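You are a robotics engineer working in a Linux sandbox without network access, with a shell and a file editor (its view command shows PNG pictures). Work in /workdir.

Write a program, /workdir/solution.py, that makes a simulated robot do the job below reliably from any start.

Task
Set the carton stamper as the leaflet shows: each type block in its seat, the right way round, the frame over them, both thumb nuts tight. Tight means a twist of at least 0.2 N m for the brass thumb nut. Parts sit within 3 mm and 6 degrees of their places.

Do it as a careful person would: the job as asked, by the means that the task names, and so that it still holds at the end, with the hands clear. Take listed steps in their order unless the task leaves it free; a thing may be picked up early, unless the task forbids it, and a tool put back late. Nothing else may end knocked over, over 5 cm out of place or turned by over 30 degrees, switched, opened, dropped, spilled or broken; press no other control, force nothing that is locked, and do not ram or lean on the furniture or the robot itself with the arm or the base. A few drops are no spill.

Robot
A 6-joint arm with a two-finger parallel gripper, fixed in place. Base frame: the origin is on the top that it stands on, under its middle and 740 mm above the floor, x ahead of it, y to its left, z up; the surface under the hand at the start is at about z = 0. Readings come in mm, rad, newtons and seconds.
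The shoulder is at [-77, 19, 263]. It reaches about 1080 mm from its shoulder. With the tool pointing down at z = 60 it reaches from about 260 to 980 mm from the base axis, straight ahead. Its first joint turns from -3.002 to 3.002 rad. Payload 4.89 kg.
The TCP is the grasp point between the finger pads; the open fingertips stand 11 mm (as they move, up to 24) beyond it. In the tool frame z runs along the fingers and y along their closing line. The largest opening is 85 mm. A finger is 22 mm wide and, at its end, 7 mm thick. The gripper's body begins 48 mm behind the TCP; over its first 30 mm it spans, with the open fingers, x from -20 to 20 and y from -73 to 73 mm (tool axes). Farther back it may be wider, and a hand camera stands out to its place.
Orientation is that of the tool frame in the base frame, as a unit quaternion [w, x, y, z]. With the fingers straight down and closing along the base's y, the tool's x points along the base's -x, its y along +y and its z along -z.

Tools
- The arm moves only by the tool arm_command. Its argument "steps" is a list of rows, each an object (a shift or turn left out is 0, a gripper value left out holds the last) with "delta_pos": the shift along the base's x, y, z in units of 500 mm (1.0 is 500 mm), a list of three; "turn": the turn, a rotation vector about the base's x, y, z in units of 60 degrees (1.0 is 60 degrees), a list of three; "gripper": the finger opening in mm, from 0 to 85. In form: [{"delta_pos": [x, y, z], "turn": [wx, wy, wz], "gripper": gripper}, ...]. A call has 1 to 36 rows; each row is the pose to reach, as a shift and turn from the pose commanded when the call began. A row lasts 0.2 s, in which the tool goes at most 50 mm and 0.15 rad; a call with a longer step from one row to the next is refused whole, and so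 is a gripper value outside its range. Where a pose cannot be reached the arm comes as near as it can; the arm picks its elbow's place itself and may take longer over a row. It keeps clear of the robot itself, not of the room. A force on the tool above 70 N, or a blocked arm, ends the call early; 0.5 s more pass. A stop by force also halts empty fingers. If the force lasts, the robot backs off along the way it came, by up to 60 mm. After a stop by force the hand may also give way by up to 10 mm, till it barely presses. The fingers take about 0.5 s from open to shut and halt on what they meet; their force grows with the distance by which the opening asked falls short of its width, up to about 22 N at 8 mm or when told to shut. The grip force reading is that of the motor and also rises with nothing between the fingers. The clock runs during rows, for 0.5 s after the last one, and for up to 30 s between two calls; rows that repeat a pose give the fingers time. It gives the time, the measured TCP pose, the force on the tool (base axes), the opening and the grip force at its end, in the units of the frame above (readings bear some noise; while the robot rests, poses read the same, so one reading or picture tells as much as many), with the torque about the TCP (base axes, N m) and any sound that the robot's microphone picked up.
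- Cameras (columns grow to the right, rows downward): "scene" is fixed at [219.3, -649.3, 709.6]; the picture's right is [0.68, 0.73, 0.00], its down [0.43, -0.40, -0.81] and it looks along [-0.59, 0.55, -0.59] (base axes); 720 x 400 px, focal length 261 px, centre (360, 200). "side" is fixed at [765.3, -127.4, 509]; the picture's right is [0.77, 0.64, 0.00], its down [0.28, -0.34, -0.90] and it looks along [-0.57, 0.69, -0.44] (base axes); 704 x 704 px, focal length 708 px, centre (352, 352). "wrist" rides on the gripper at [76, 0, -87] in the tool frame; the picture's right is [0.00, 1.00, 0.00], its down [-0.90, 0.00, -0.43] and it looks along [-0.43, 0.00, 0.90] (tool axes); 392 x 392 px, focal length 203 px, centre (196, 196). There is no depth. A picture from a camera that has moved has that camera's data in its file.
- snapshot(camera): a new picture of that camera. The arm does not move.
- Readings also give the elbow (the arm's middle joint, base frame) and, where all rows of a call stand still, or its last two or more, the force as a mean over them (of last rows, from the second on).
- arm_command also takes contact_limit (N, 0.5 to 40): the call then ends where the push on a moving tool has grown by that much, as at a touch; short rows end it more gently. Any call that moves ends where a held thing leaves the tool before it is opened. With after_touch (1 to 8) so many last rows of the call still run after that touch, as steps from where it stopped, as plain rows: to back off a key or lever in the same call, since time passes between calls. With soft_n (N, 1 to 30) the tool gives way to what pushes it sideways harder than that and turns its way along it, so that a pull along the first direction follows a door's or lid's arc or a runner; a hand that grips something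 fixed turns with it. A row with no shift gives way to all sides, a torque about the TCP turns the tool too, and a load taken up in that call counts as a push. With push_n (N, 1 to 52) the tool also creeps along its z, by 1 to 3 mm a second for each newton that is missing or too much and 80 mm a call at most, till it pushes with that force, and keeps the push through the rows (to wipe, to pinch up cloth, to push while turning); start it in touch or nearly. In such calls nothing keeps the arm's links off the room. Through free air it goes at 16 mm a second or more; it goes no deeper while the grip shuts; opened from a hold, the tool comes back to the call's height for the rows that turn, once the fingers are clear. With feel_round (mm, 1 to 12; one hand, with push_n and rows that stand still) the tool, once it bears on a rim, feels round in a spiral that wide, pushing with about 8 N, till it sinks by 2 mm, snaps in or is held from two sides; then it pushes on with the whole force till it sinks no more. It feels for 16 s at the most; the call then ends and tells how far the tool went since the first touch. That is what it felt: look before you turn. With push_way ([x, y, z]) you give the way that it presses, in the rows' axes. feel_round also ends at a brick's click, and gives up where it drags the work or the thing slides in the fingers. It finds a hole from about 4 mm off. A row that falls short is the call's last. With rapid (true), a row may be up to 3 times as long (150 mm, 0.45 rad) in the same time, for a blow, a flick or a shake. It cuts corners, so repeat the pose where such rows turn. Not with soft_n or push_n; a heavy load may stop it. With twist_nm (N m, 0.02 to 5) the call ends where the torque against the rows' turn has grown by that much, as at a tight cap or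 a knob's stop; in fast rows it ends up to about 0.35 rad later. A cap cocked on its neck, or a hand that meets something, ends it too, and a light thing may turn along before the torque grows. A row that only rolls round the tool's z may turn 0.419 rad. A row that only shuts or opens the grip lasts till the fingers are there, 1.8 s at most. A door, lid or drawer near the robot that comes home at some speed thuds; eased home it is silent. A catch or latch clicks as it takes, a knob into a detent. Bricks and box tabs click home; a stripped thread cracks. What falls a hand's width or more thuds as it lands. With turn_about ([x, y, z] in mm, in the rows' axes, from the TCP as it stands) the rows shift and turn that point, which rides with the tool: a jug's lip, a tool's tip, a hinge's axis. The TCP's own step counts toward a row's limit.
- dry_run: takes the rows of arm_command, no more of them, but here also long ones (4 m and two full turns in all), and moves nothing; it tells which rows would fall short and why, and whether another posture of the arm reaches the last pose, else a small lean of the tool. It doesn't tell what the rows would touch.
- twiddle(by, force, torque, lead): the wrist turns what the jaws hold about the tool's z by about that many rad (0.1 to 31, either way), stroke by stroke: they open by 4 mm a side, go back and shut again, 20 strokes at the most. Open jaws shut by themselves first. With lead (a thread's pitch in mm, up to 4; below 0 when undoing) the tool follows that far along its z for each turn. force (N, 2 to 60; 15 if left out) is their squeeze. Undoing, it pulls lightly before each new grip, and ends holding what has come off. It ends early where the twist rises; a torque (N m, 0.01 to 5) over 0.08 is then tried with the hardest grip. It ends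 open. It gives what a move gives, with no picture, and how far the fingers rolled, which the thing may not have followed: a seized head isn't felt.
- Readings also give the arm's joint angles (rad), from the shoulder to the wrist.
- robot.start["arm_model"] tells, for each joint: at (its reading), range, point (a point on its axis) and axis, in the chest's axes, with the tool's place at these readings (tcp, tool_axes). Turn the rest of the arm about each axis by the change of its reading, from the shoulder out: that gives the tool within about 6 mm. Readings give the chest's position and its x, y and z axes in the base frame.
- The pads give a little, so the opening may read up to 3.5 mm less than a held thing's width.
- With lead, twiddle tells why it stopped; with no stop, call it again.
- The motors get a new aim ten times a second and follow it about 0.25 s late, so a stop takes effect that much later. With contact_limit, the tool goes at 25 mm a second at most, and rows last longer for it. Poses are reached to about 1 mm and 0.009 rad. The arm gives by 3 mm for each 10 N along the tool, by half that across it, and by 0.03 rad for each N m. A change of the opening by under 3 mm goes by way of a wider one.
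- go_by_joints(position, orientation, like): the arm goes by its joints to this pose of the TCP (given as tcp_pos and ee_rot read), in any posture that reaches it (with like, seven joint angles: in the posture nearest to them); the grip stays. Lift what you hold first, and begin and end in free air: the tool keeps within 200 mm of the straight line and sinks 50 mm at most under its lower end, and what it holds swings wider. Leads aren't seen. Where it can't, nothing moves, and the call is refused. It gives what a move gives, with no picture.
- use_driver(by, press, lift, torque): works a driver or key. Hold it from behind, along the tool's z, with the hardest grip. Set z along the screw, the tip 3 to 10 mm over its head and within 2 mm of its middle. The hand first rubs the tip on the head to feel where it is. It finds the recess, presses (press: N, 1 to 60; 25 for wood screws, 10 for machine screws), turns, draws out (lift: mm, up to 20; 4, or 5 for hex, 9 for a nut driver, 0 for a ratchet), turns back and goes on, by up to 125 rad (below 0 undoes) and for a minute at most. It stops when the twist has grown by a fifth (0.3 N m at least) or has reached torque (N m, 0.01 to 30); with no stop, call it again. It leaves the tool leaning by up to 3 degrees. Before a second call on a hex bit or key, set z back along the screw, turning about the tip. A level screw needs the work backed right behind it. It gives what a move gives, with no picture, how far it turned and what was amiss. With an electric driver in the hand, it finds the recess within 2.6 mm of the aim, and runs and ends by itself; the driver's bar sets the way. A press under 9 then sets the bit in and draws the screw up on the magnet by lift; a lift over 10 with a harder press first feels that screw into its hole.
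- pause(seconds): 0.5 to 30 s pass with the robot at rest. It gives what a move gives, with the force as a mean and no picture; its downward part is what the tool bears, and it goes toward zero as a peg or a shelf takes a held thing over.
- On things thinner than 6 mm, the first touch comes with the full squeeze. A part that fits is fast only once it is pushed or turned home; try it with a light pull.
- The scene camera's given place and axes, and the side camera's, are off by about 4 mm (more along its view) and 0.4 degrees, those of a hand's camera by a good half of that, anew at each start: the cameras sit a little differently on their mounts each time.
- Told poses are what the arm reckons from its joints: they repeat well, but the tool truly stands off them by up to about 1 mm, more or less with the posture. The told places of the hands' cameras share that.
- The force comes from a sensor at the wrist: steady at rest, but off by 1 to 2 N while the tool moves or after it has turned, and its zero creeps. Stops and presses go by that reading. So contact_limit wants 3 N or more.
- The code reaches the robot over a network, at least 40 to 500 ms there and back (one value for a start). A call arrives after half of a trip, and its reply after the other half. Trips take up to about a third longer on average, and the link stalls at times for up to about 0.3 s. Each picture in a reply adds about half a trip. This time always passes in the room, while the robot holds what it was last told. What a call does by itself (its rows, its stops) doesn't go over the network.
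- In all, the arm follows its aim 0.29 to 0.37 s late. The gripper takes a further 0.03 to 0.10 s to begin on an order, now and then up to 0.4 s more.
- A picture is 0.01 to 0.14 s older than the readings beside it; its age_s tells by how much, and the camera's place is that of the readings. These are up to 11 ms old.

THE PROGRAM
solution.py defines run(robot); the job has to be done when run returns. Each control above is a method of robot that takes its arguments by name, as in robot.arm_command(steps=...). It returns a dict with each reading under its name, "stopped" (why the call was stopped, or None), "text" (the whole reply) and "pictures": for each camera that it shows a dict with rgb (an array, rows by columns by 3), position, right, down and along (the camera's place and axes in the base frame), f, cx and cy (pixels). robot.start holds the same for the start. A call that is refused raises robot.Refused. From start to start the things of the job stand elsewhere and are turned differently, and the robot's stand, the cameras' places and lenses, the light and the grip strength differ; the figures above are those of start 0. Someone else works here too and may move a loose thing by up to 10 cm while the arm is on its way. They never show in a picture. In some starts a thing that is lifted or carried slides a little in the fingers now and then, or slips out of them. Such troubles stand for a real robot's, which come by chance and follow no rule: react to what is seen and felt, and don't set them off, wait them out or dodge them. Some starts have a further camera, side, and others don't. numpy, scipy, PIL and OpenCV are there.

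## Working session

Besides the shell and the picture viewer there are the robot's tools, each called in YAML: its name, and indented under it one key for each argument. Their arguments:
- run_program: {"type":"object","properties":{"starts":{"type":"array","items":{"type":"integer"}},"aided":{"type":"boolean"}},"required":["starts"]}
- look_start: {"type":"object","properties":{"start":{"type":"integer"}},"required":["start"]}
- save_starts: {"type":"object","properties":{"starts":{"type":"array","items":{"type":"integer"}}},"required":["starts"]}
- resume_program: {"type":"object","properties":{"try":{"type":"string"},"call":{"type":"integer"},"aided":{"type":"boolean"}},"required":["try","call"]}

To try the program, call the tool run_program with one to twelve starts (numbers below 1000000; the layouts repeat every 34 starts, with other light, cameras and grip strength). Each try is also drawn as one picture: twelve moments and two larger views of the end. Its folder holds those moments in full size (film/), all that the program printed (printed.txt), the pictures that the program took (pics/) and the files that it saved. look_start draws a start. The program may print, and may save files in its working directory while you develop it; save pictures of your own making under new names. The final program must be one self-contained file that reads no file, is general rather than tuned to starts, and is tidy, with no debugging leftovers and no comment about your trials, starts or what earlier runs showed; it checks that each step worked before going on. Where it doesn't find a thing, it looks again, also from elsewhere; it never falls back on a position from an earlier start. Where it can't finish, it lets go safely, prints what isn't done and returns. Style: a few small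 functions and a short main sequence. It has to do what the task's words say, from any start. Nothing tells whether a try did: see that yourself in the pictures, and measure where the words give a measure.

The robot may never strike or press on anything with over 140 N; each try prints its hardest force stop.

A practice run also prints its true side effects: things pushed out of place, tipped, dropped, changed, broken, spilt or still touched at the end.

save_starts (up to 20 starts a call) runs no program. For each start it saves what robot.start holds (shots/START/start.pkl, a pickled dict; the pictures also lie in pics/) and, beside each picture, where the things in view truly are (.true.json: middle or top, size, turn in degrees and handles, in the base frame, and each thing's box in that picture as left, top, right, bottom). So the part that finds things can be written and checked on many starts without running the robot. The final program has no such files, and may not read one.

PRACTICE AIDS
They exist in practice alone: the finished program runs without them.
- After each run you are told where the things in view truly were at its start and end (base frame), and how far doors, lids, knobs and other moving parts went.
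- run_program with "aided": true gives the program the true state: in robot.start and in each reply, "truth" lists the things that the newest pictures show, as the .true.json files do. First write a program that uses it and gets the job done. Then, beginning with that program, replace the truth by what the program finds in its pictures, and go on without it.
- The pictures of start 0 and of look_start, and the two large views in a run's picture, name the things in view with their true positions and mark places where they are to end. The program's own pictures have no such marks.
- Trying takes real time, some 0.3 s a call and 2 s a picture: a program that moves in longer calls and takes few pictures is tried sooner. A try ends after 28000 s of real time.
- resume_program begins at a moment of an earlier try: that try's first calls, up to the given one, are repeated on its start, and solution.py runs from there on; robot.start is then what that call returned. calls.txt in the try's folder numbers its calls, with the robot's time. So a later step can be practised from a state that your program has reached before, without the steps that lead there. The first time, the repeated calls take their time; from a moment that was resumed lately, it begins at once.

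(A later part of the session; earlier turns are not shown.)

View /workdir/v/a.png

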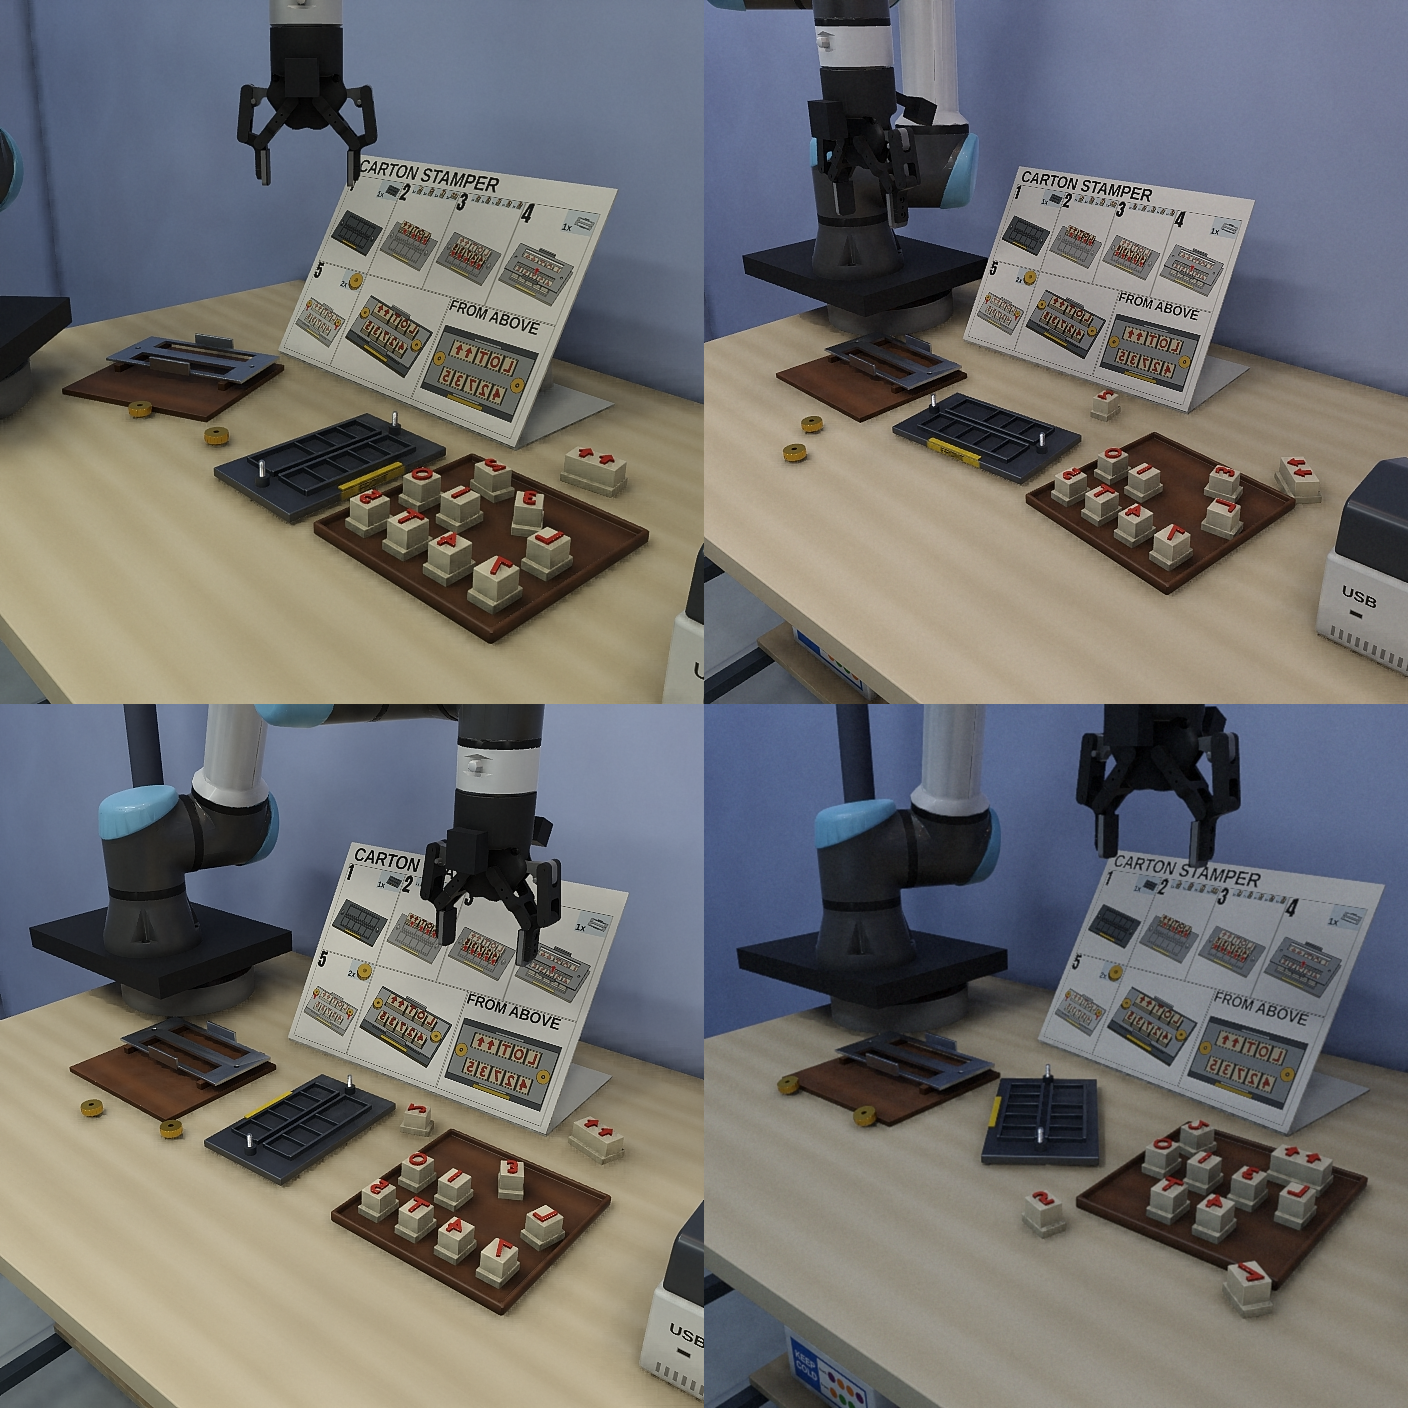

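View /workdir/v/b.png

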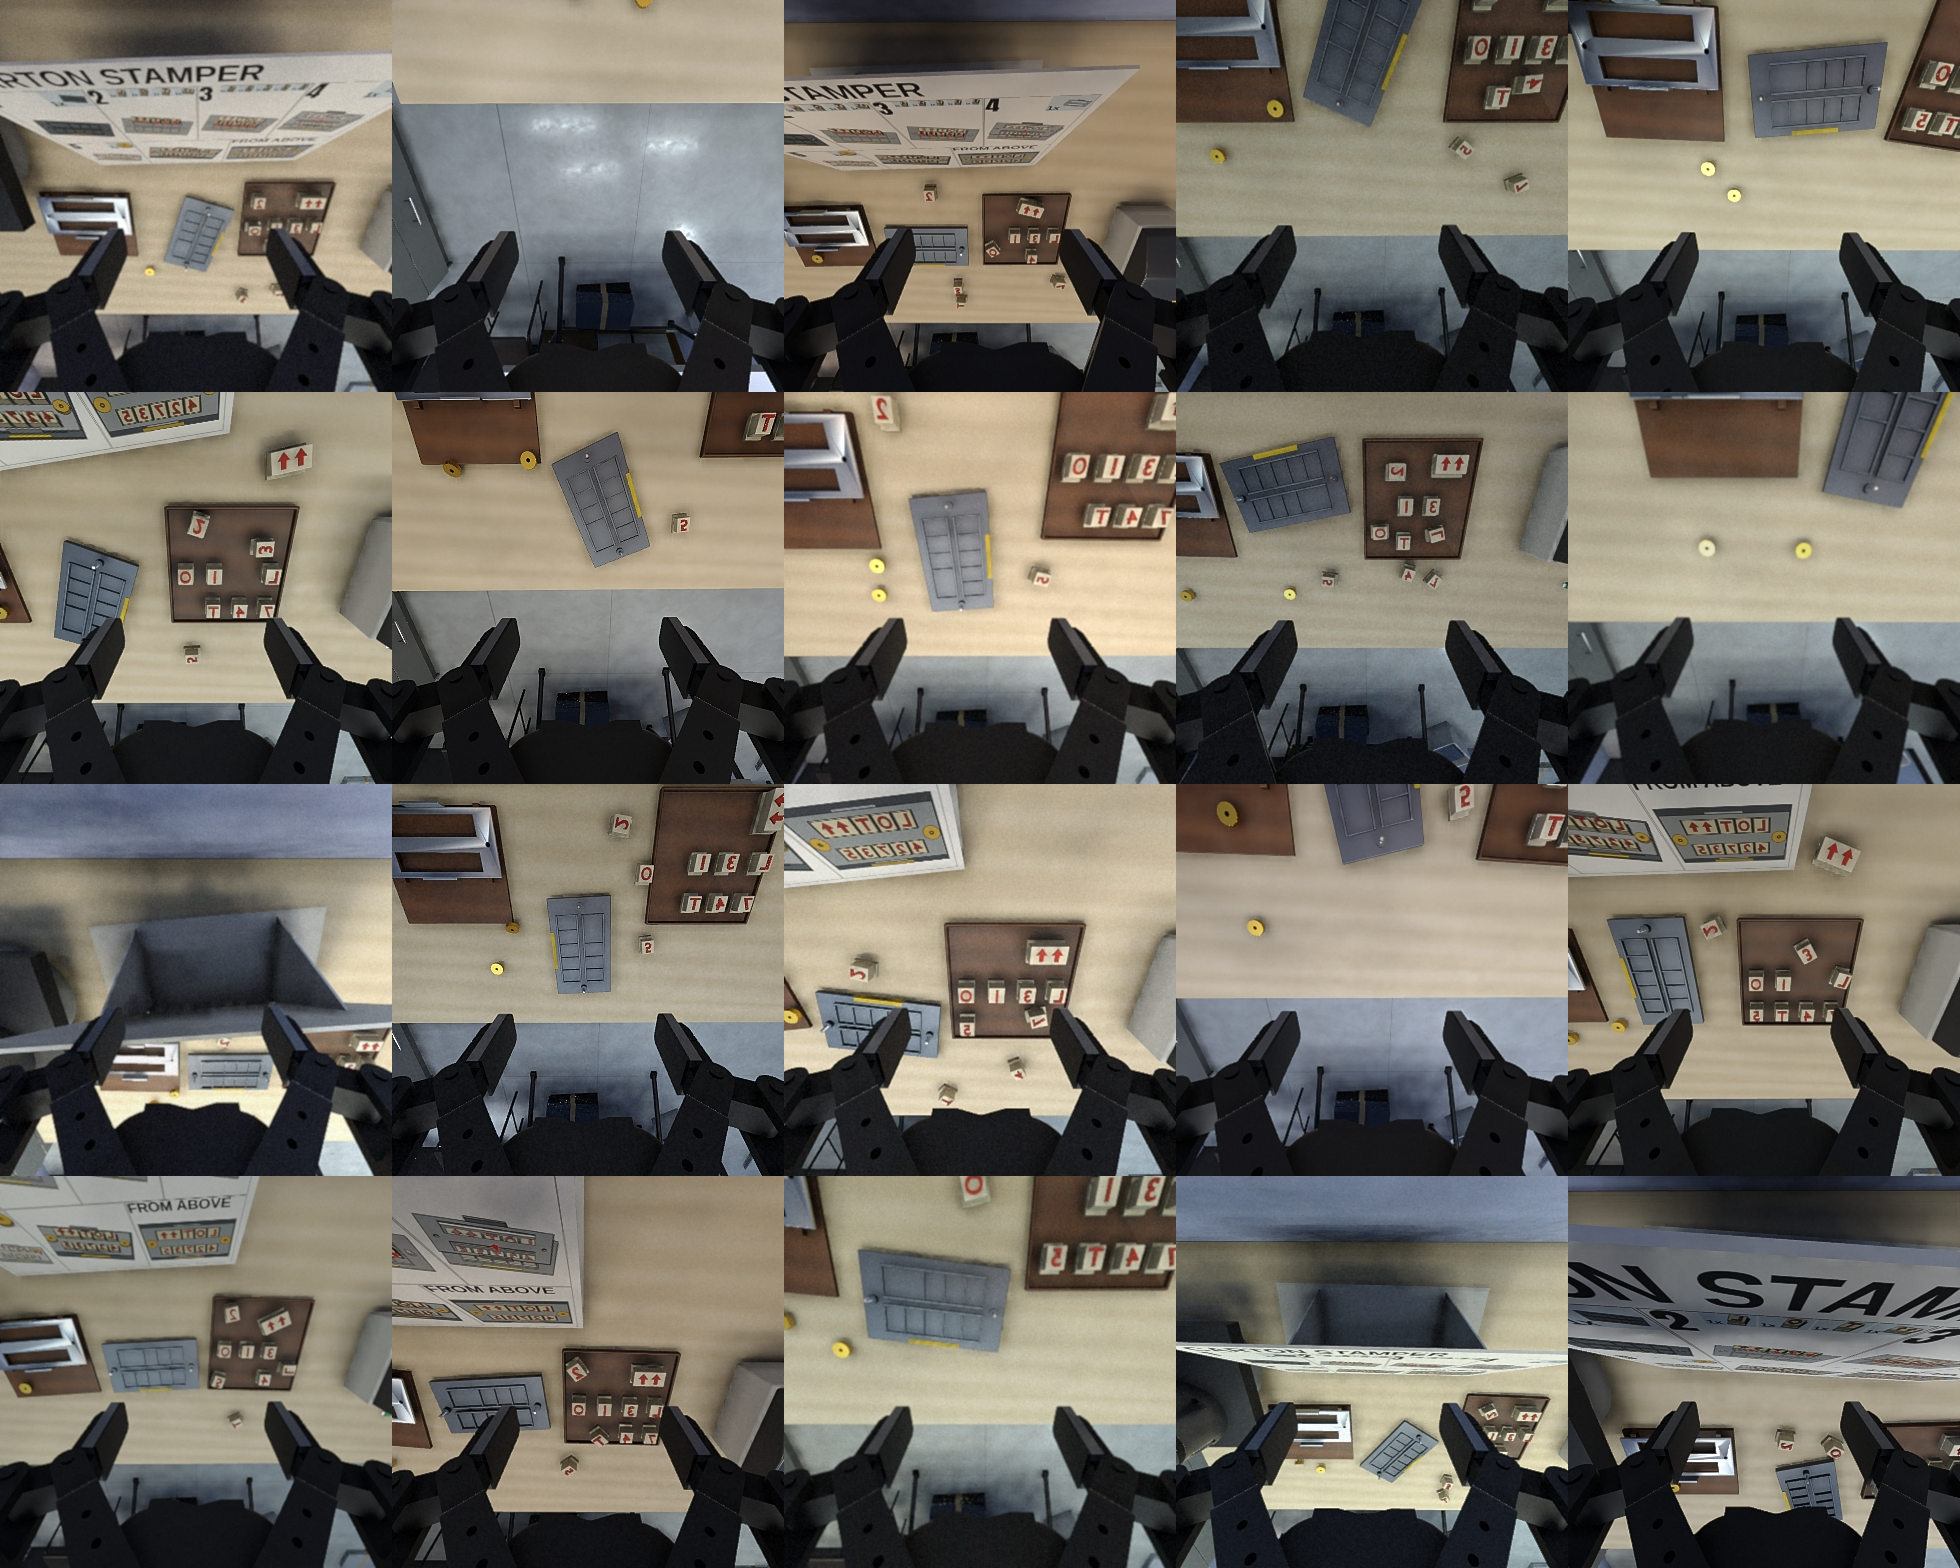

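View /workdir/v/c.png

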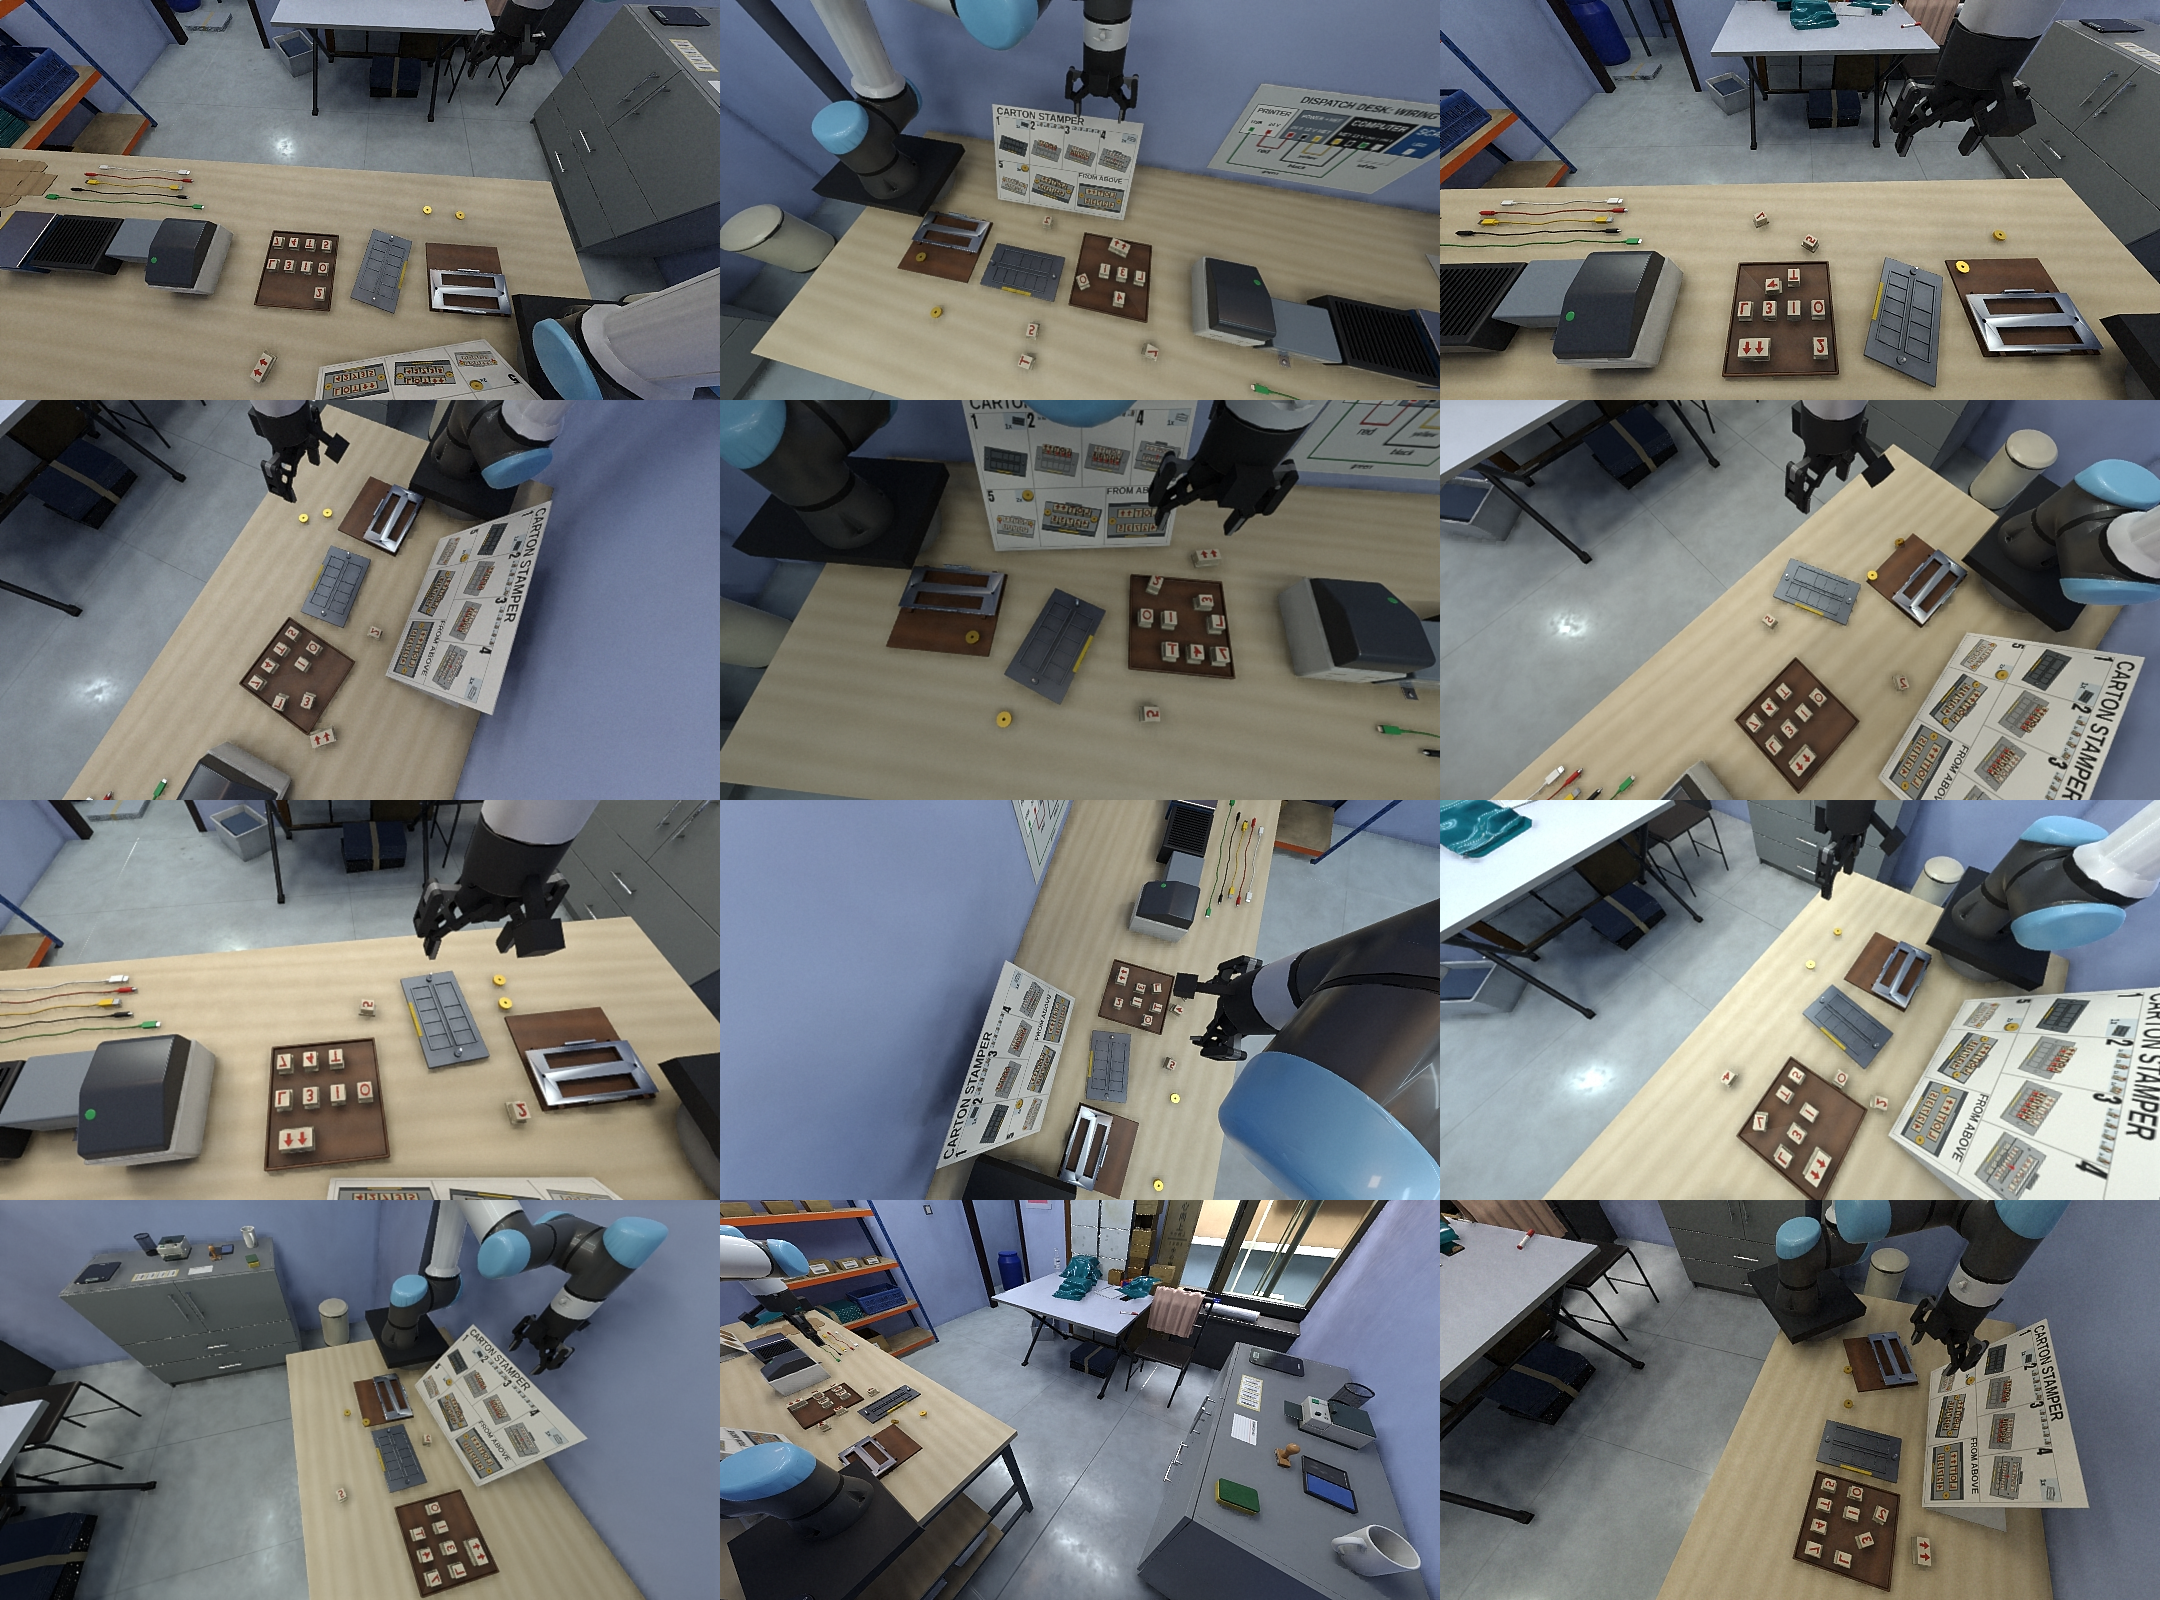

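```bash
cd /workdir; cat > base.py <<'E'
import numpy as np, cv2, pickle, time
from scipy.spatial.transform import Rotation as Rot
R0=np.diag([-1.,1,-1])
def Rz(a): return Rot.from_rotvec([0,0,a]).as_matrix()
def down(yaw,tilt=0.):
    return Rz(yaw)@Rot.from_rotvec([0,tilt,0]).as_matrix()@R0
class Arm:
    def __init__(s,robot):
        s.r=robot; s.take(robot.start); s.log=[]
    def take(s,rep):
        if 'tcp_pos' in rep:
            s.last=rep; s.p=np.array(rep['tcp_pos'],float); q=rep['ee_rot']; s.R=Rot.from_quat([*q[1:],q[0]]).as_matrix()
        return rep
    def move(s,p=None,R=None,grip=None,step=45,hold=1,**kw):
        p=s.p if p is None else np.array(p,float); R=s.R if R is None else R
        d=p-s.p; w=Rot.from_matrix(R@s.R.T).as_rotvec()
        n=max(1,int(np.ceil(np.linalg.norm(d)/step)),int(np.ceil(np.linalg.norm(w)/0.14)))
        rows=[dict(delta_pos=(d*min(1,(i+1)/n)/500).tolist(),turn=(w*min(1,(i+1)/n)/(np.pi/3)).tolist()) for i in range(n+hold)]
        if grip is not None:
            for r in rows: r['gripper']=grip
        rep=s.take(s.r.arm_command(steps=rows,**kw))
        if rep['stopped']: print('STOP',rep['stopped'])
        return rep
    def snap(s,cam='wrist',tag=''):
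        rep=s.r.snapshot(camera=cam)
        s.log.append(dict(tag=tag,cam=cam,pic=rep['pictures'][cam],p=s.p.copy(),R=s.R.copy(),rep={k:v for k,v in rep.items() if k!='pictures'},last={k:v for k,v in s.last.items() if k!='pictures'}))
        return rep
    def save(s,name='log.pkl'): pickle.dump(s.log,open(name,'wb'))
def truth(rep,name): return [t for t in rep['truth'] if name in t['name']]
D=np.pi/180
E
cat base.py > solution.py; cat >> solution.py <<'E'
def run(robot):
    a=Arm(robot)
    print(robot.start.get('truth'))
    print([m for m in dir(robot) if not m.startswith('_')])
    r=a.move([a.p[0],a.p[1],400]); print(r['text'],r.keys(),r['pictures'].keys())
    a.move([200,476,350])
    a.move([100,476,260],down(0,70*D)); r=a.snap(tag='leaf'); print(r['text'],r.keys())
    for y in (340,440,540,620):
        a.move([10,y,215],down(0,70*D)); a.snap(tag='leaf')
    for y in (610,470,340):
        a.move([70,y,120],down(0,60*D)); a.snap(tag='leaf')
    a.move([250,474,200],down(0))
    for yaw,z in ((72,130),(72,70),(-18,100),(-60,100),(162,100)):
        R=down(yaw*D)
        r=a.move(np.array([235,474,z])-R[:,0]*45,R); a.snap(tag='plate'); print(yaw,r['joint angles'],r['tcp_pos'],r['ee_rot'])
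    a.save()
E
```

```text
(no output)
```

run_program:
  starts: [0]
  aided: true

```text
start 0: the program ran to its end; ended at 33 s after 29 calls; force stops 0; side effects: none; picture: runs/003_start0/film.png
truly, at the start (base frame, mm): steel stamp plate middle [235.0, 474.0, 19.0], turned 162.0 degrees; arrows block middle [124.0, 736.0, 21.0], turned 90.0 degrees; letter t block middle [256.0, 664.0, 21.0], turned 90.0 degrees; letter o block middle [198.0, 614.0, 21.0], turned 3.0 degrees; letter l block middle [190.0, 760.0, 21.0], turned 90.0 degrees; figure five block middle [445.0, 610.0, 16.0], turned 66.0 degrees; figure three block middle [190.0, 712.0, 21.0], turned 90.0 degrees; figure seven block middle [422.0, 713.0, 16.0], turned -7.0 degrees; figure two block middle [124.0, 616.0, 21.0], turned 90.0 degrees; figure four block middle [256.0, 712.0, 21.0], turned 90.0 degrees; silver clamping frame middle [164.0, 211.0, 27.0], turned 89.0 degrees; brass thumb nut middle [306.0, 205.0, 8.0], turned -60.0 degrees; brass thumb nut middle [351.0, 342.0, 7.0], turned 53.0 degrees; carton stamper leaflet middle [-59.0, 476.0, 133.0], turned 91.0 degrees; figure one block middle [190.0, 664.0, 21.0], turned 90.0 degrees
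truly, at the end (base frame, mm): steel stamp plate middle [235.0, 474.0, 19.0], turned 162.0 degrees; arrows block middle [124.0, 736.0, 21.0], turned 90.0 degrees; letter t block middle [256.0, 664.0, 21.0], turned 90.0 degrees; letter o block middle [198.0, 614.0, 21.0], turned 3.0 degrees; letter l block middle [190.0, 760.0, 21.0], turned 90.0 degrees; figure five block middle [445.0, 610.0, 16.0], turned 66.0 degrees; figure three block middle [190.0, 712.0, 21.0], turned 90.0 degrees; figure seven block middle [422.0, 713.0, 16.0], turned -7.0 degrees; figure two block middle [124.0, 616.0, 21.0], turned 90.0 degrees; figure four block middle [256.0, 712.0, 21.0], turned 90.0 degrees; silver clamping frame middle [164.0, 211.0, 27.0], turned 89.0 degrees; brass thumb nut middle [306.0, 205.0, 8.0], turned -60.0 degrees; brass thumb nut middle [351.0, 342.0, 7.0], turned 53.0 degrees; figure one block middle [190.0, 664.0, 21.0], turned 90.0 degrees; wooden type tray middle [190.0, 688.0, 6.0], turned 90.0 degrees; wooden parts board middle [202.0, 210.0, 9.0], turned 89.0 degrees
.0, 36.0, 31.0], 'yaw': 90.0, 'tilt': 0, 'foot_top_z': [5.0, 36.0]}, {'name': 'figure seven block', 'centre': [422.0, 713.0, 16.0], 'size': [26.0, 36.0, 31.0], 'yaw': -7.0, 'tilt': 0, 'foot_top_z': [0.0, 31.0]}, {'name': 'figure two block', 'centre': [124.0, 616.0, 21.0], 'size': [26.0, 36.0, 31.0], 'yaw': 90.0, 'tilt': 0, 'foot_top_z': [5.0, 36.0]}, {'name': 'figure four block', 'centre': [256.0, 712.0, 21.0], 'size': [26.0, 36.0, 31.0], 'yaw': 90.0, 'tilt': 0, 'foot_top_z': [5.0, 36.0]}, {'name': 'silver clamping frame', 'centre': [164.0, 211.0, 27.0], 'size': [206.0, 108.0, 17.0], 'yaw': 89.0, 'tilt': 0, 'foot_top_z': [18.0, 35.0]}, {'name': 'brass thumb nut', 'centre': [306.0, 205.0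, 8.0], 'size': [26.0, 26.0, 13.0], 'yaw': -60.0, 'tilt': 16, 'foot_top_z': [-3.0, 19.0]}, {'name': 'brass thumb nut', 'centre': [351.0, 342.0, 7.0], 'size': [26.0, 26.0, 13.0], 'yaw': 53.0, 'tilt': 0, 'foot_top_z': [0.0, 13.0]}, {'name': 'carton stamper leaflet', 'centre': [-59.0, 476.0, 133.0], 'size': [420.0, 193.0, 265.0], 'yaw': 91.0, 'tilt': 0, 'foot_top_z': [0.0, 265.0]}, {'name': 'figure one block', 'centre': [190.0, 664.0, 21.0], 'size': [26.0, 36.0, 31.0], 'yaw': 90.0, 'tilt': 0, 'foot_top_z': [5.0, 36.0]}]
['Refused', 'start']
time_s: 1.4
tcp_pos: [-11.3, 474.2, 400.2]
ee_rot: [0.0, 0.0, 1.0, 0.001]
contact_force: [0.6, 0.3, 0.4]
ft_torque: [-0.04, 0.09, -0.01]
grip_width: 85.1
finger_force: 0.1
joint angles: [1.436, -0.068, 0.0, 1.754, 1.688, 1.571, 1.436]
elbow: [49.0, -28.0, 687.1]
joints allow a turn about the tool's z of: [1.571, -4.363]
chest position: [0.1, 0.1, 263.0]
chest axes: [[1.0, 0.0, 0.0], [0.0, 1.0, 0.0], [0.0, 0.0, 1.0]] dict_keys(['stopped', 'text', 'time_s', 'tcp_pos', 'ee_rot', 'contact_force', 'ft_torque', 'grip_width', 'finger_force', 'joint angles', 'elbow', "joints allow a turn about the tool's z of", 'chest position', 'chest axes', 'truth', 'pictures']) dict_keys([])
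taken dict_keys(['stopped', 'text', 'taken', 'truth', 'pictures'])
72 [0.974, 0.393, 0.0, 1.988, 2.384, 1.571, -0.284] [249.0, 517.0, 129.8] [0.001, -0.588, 0.809, 0.001]
72 [0.974, 0.513, 0.0, 2.021, 2.536, 1.571, -0.283] [248.9, 516.2, 69.7] [0.001, -0.588, 0.809, 0.001]
-18 [0.86, 0.382, 0.0, 2.117, 2.494, 1.566, 1.175] [277.9, 460.5, 100.3] [-0.004, 0.156, 0.988, -0.002]
-60 [0.862, 0.328, 0.0, 2.213, 2.541, 1.573, 1.908] [257.4, 435.0, 100.3] [0.001, 0.499, 0.866, 0.0]
162 [0.941, 0.347, 0.0, 2.182, 2.525, 1.574, 3.061] [229.3, 457.6, 99.7] [0.003, 0.873, 0.488, -0.001]
```

```bash
cd /workdir; ls runs/003_start0 runs/003_start0/pics; head -5 runs/003_start0/calls.txt; cat > mont.py <<'E'
import pickle,sys,numpy as np,cv2
def mont(ims,nc,name,sc=1):
    ims=[cv2.resize(i,None,fx=sc,fy=sc,interpolation=cv2.INTER_CUBIC) for i in ims]
    while len(ims)%nc: ims.append(ims[0]*0)
    cv2.imwrite(name,np.vstack([np.hstack(ims[i:i+nc]) for i in range(0,len(ims),nc)])[...,::-1])
if __name__=='__main__':
    L=pickle.load(open(sys.argv[1]+'/log.pkl','rb'))
    ims=[l['pic']['rgb'][:int(sys.argv[5]) if len(sys.argv)>5 else None] for l in L if l['tag'].startswith(sys.argv[2])]
    mont(ims,int(sys.argv[3]),'v/'+sys.argv[2]+'.png',float(sys.argv[4]))
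E
python3 mont.py runs/003_start0 leaf 3 1.6 320;python3 mont.py runs/003_start0 plate 2 2 320
```

```text
runs/003_start0:
calls.txt
film
film.png
log.pkl
pics
printed.txt
solution.py

runs/003_start0/pics:
000_scene.json
000_scene.png
000_side.json
000_side.png
000_wrist.json
000_wrist.png
005_wrist.json
005_wrist.png
007_wrist.json
007_wrist.png
009_wrist.json
009_wrist.png
012_wrist.json
012_wrist.png
014_wrist.json
014_wrist.png
016_wrist.json
016_wrist.png
018_wrist.json
018_wrist.png
021_wrist.json
021_wrist.png
025_wrist.json
025_wrist.png
027_wrist.json
027_wrist.png
029_wrist.json
029_wrist.png
032_wrist.json
032_wrist.png
034_wrist.json
034_wrist.png
1 1.4 s arm_command
2 3.3 s arm_command
3 6.0 s arm_command
4 6.0 s snapshot
5 7.8 s arm_command
```

View /workdir/v/leaf.png

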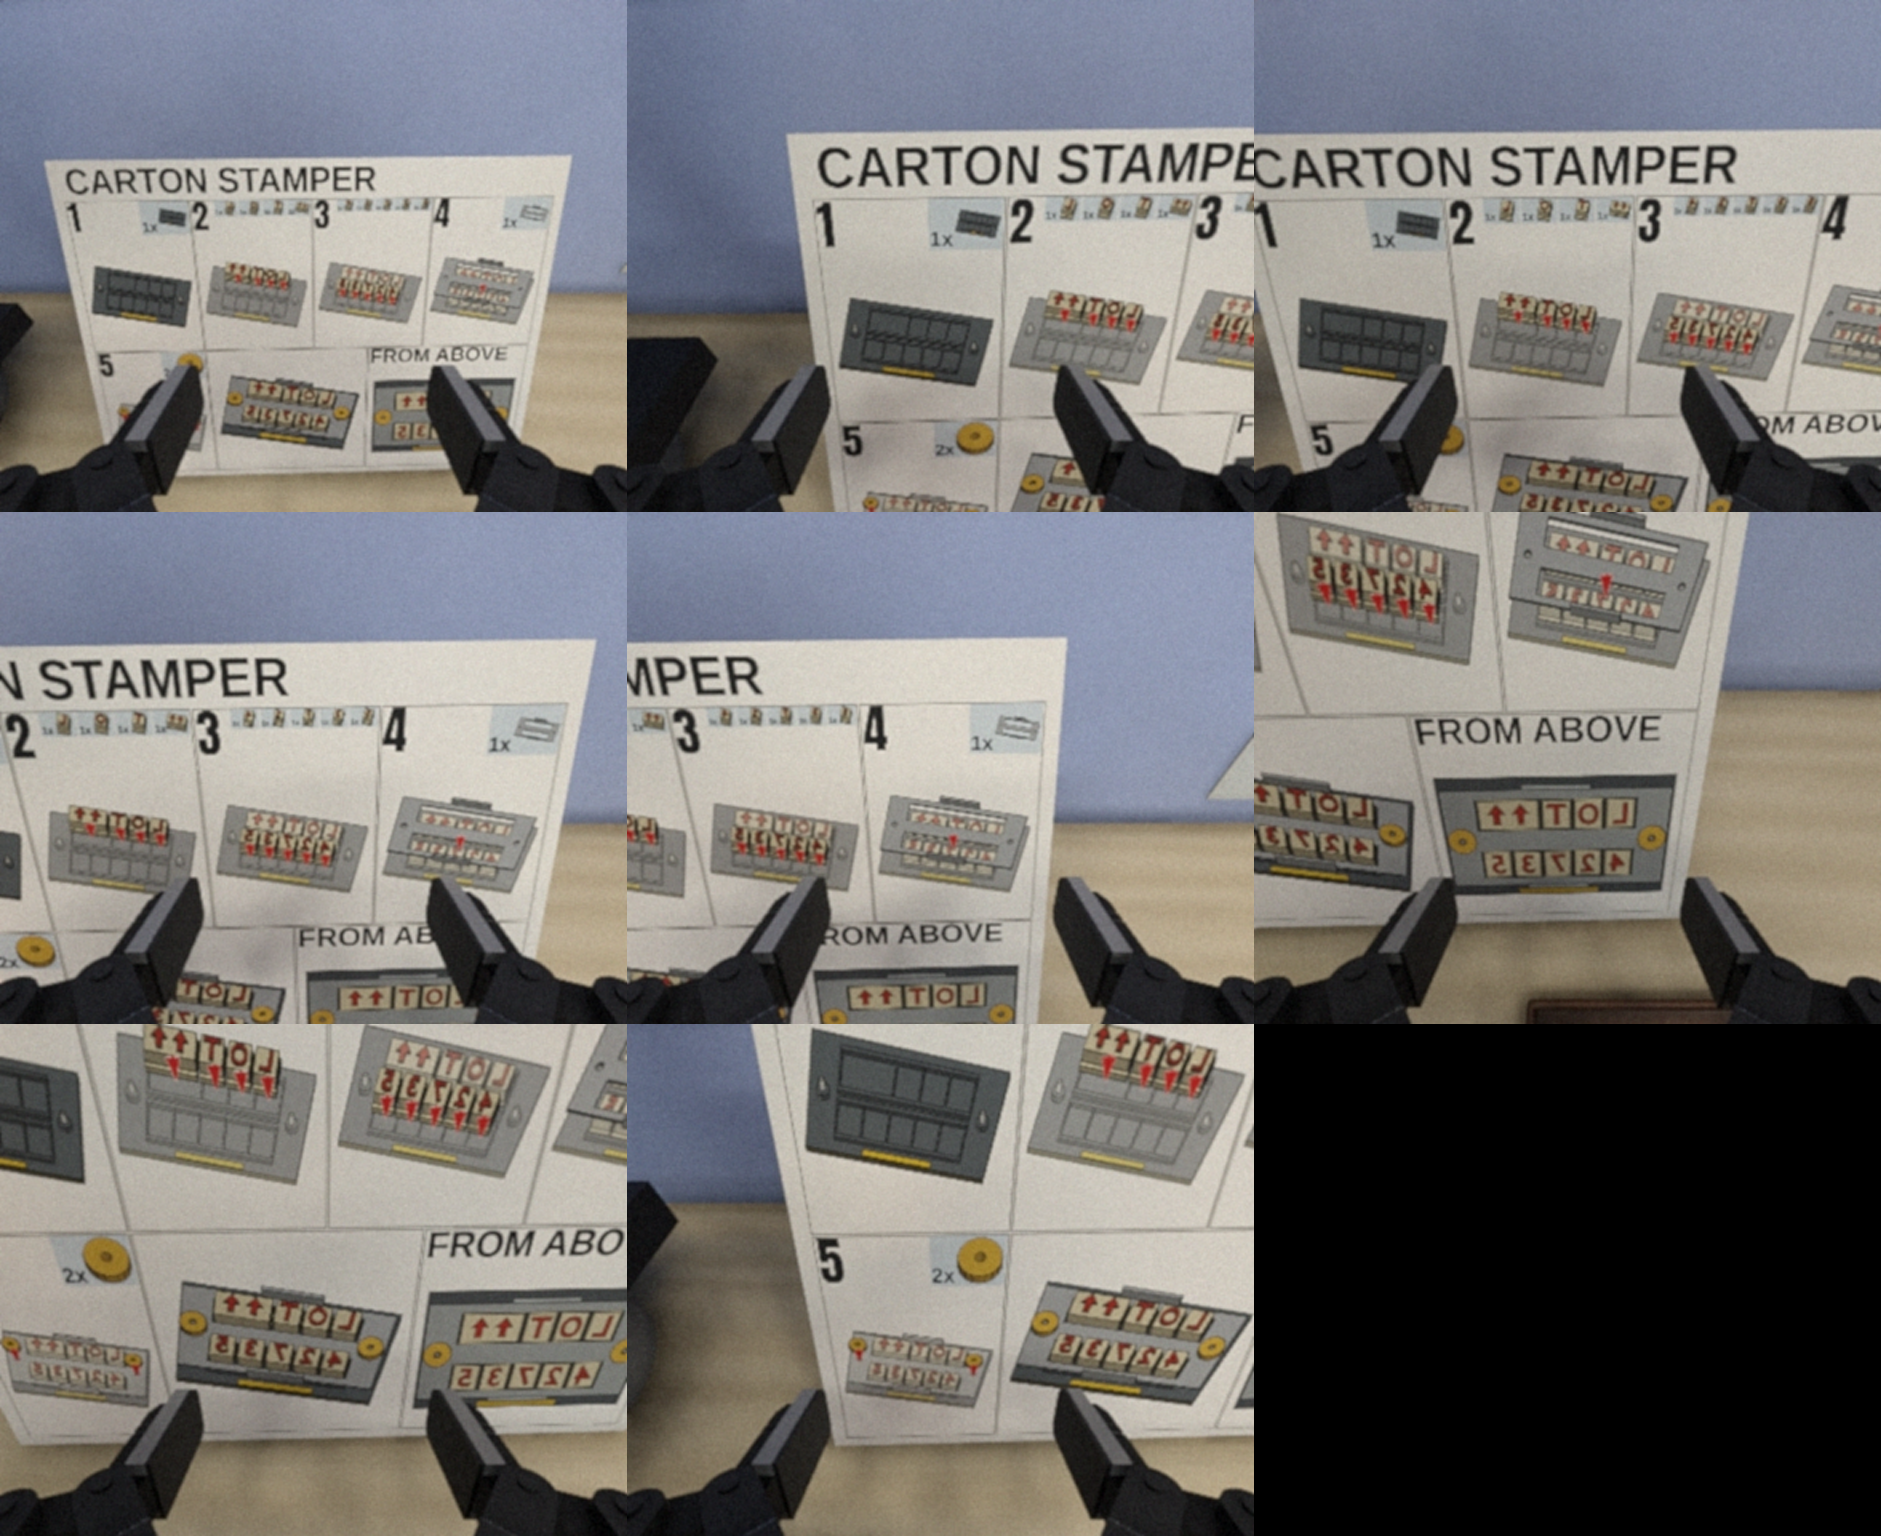

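View /workdir/v/plate.png

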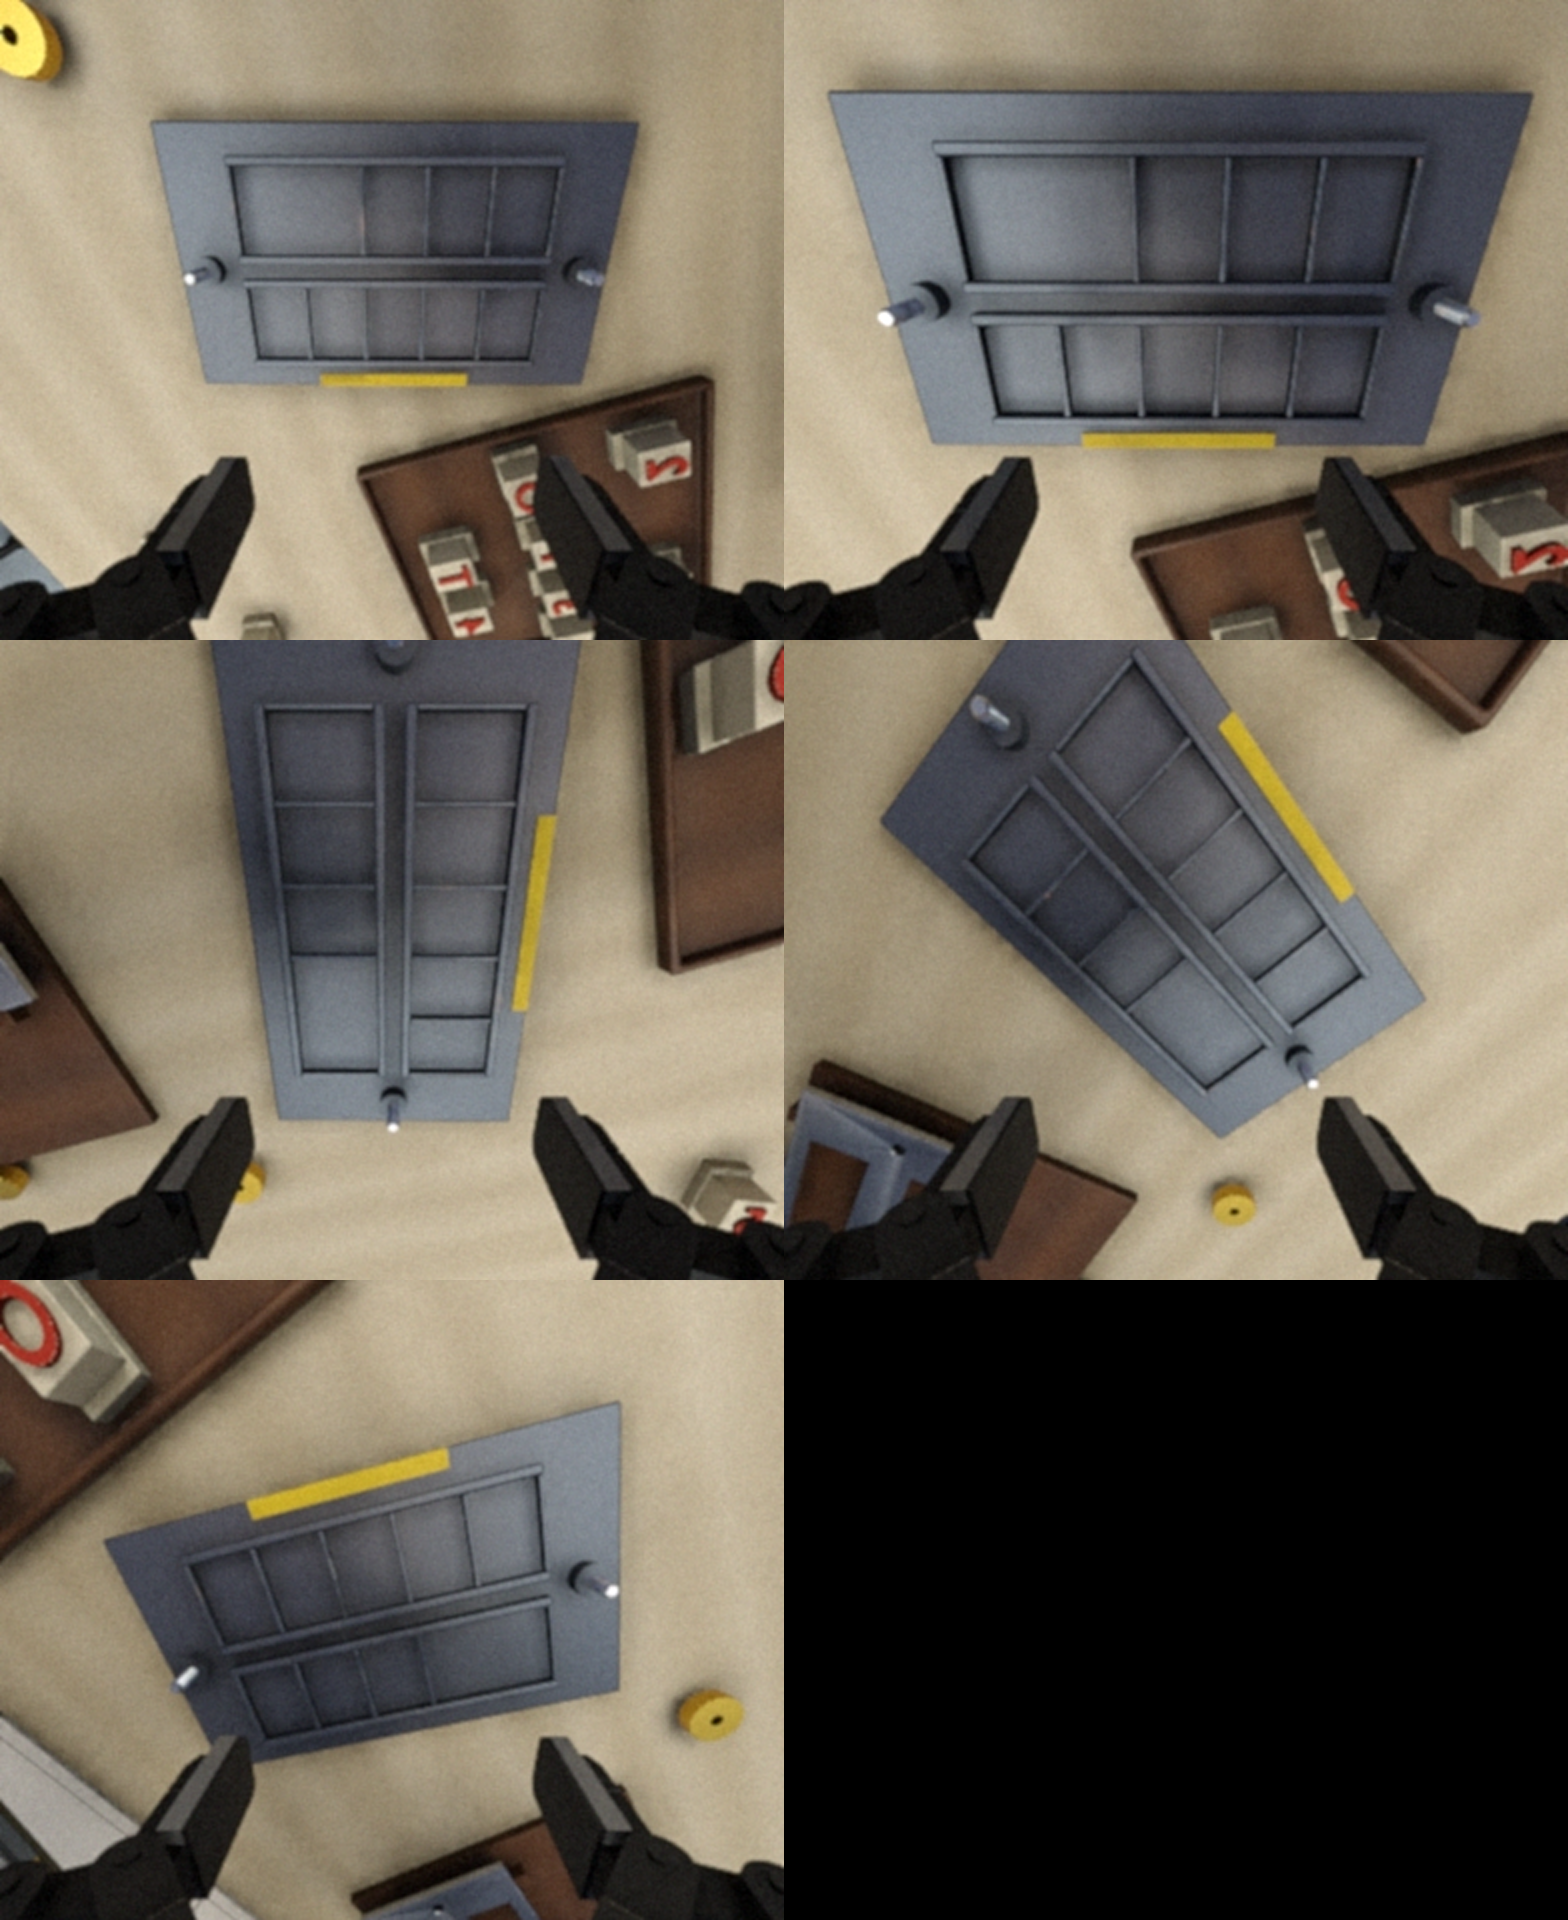

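```bash
cd /workdir; cat base.py > solution.py; cat >> solution.py <<'E'
def run(robot):
    a=Arm(robot)
    sc=robot.start['pictures']['side']
    a.move([380,480,350])
    a.move([400,470,60])
    for w in (85,60,44,36,28,15,0):
        a.move([400,470,32],grip=w,hold=3)
        r=a.move([400,470,5],step=1.5,contact_limit=3); print(w,r['tcp_pos'],r['contact_force'],r['grip_width'],r['finger_force'])
        if w==85: print(r['text'])
        r=a.take(robot.pause(seconds=0.5)); print('   ',r['tcp_pos'],r['contact_force'])
        a.move([400,470,32])
    def show(tag,dist,yaws,dz=0):
        c=sc['position']+sc['along']*dist+np.array([0,0,dz])
        a.move([a.p[0],a.p[1],200])
        a.move([500,150,450],down(yaws[0]*D))
        for y in yaws:
            a.move(c,down(y*D)); a.snap('side',tag)
        a.move([500,150,450])
    def pick(p,yaw,w):
        a.move([p[0],p[1],130],down(yaw*D),grip=w); 
        a.move([p[0],p[1],p[2]+25]); a.snap(tag='w')
        r=a.move(p,contact_limit=5); a.snap(tag='w')
        r=a.move(grip=0,hold=0); print(r['grip_width'],r['finger_force'],r['contact_force'])
        a.move([p[0],p[1],130]); a.snap(tag='w')
    def put(p,yaw,w):
        a.move([p[0],p[1],130],down(yaw*D)); a.move([p[0],p[1],p[2]+10]); a.move(p,contact_limit=4); a.move(grip=w,hold=0); a.move([p[0],p[1],130])
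    a.move([400,470,130])
    pick([198,614,44],3,38); show('blk',130,[-50,-5,40,130,-140+360-30],70); put([198,614,44],3,38)
    pick([351,342,26],0,40); show('blk',130,[-50],60); put([351,342,26],0,40)
    for yaw,z in ((0,110),(90,110),(-90,110),(170,110)):
        R=down(yaw*D)
        r=a.move(np.array([164,211,z])-R[:,0]*(45 if yaw<100 else 0),R,grip=85); a.snap(tag='frame'); print(yaw,r['joint angles'],r['tcp_pos'],r['ee_rot'])
    a.save()
E
```

```text
(no output)
```

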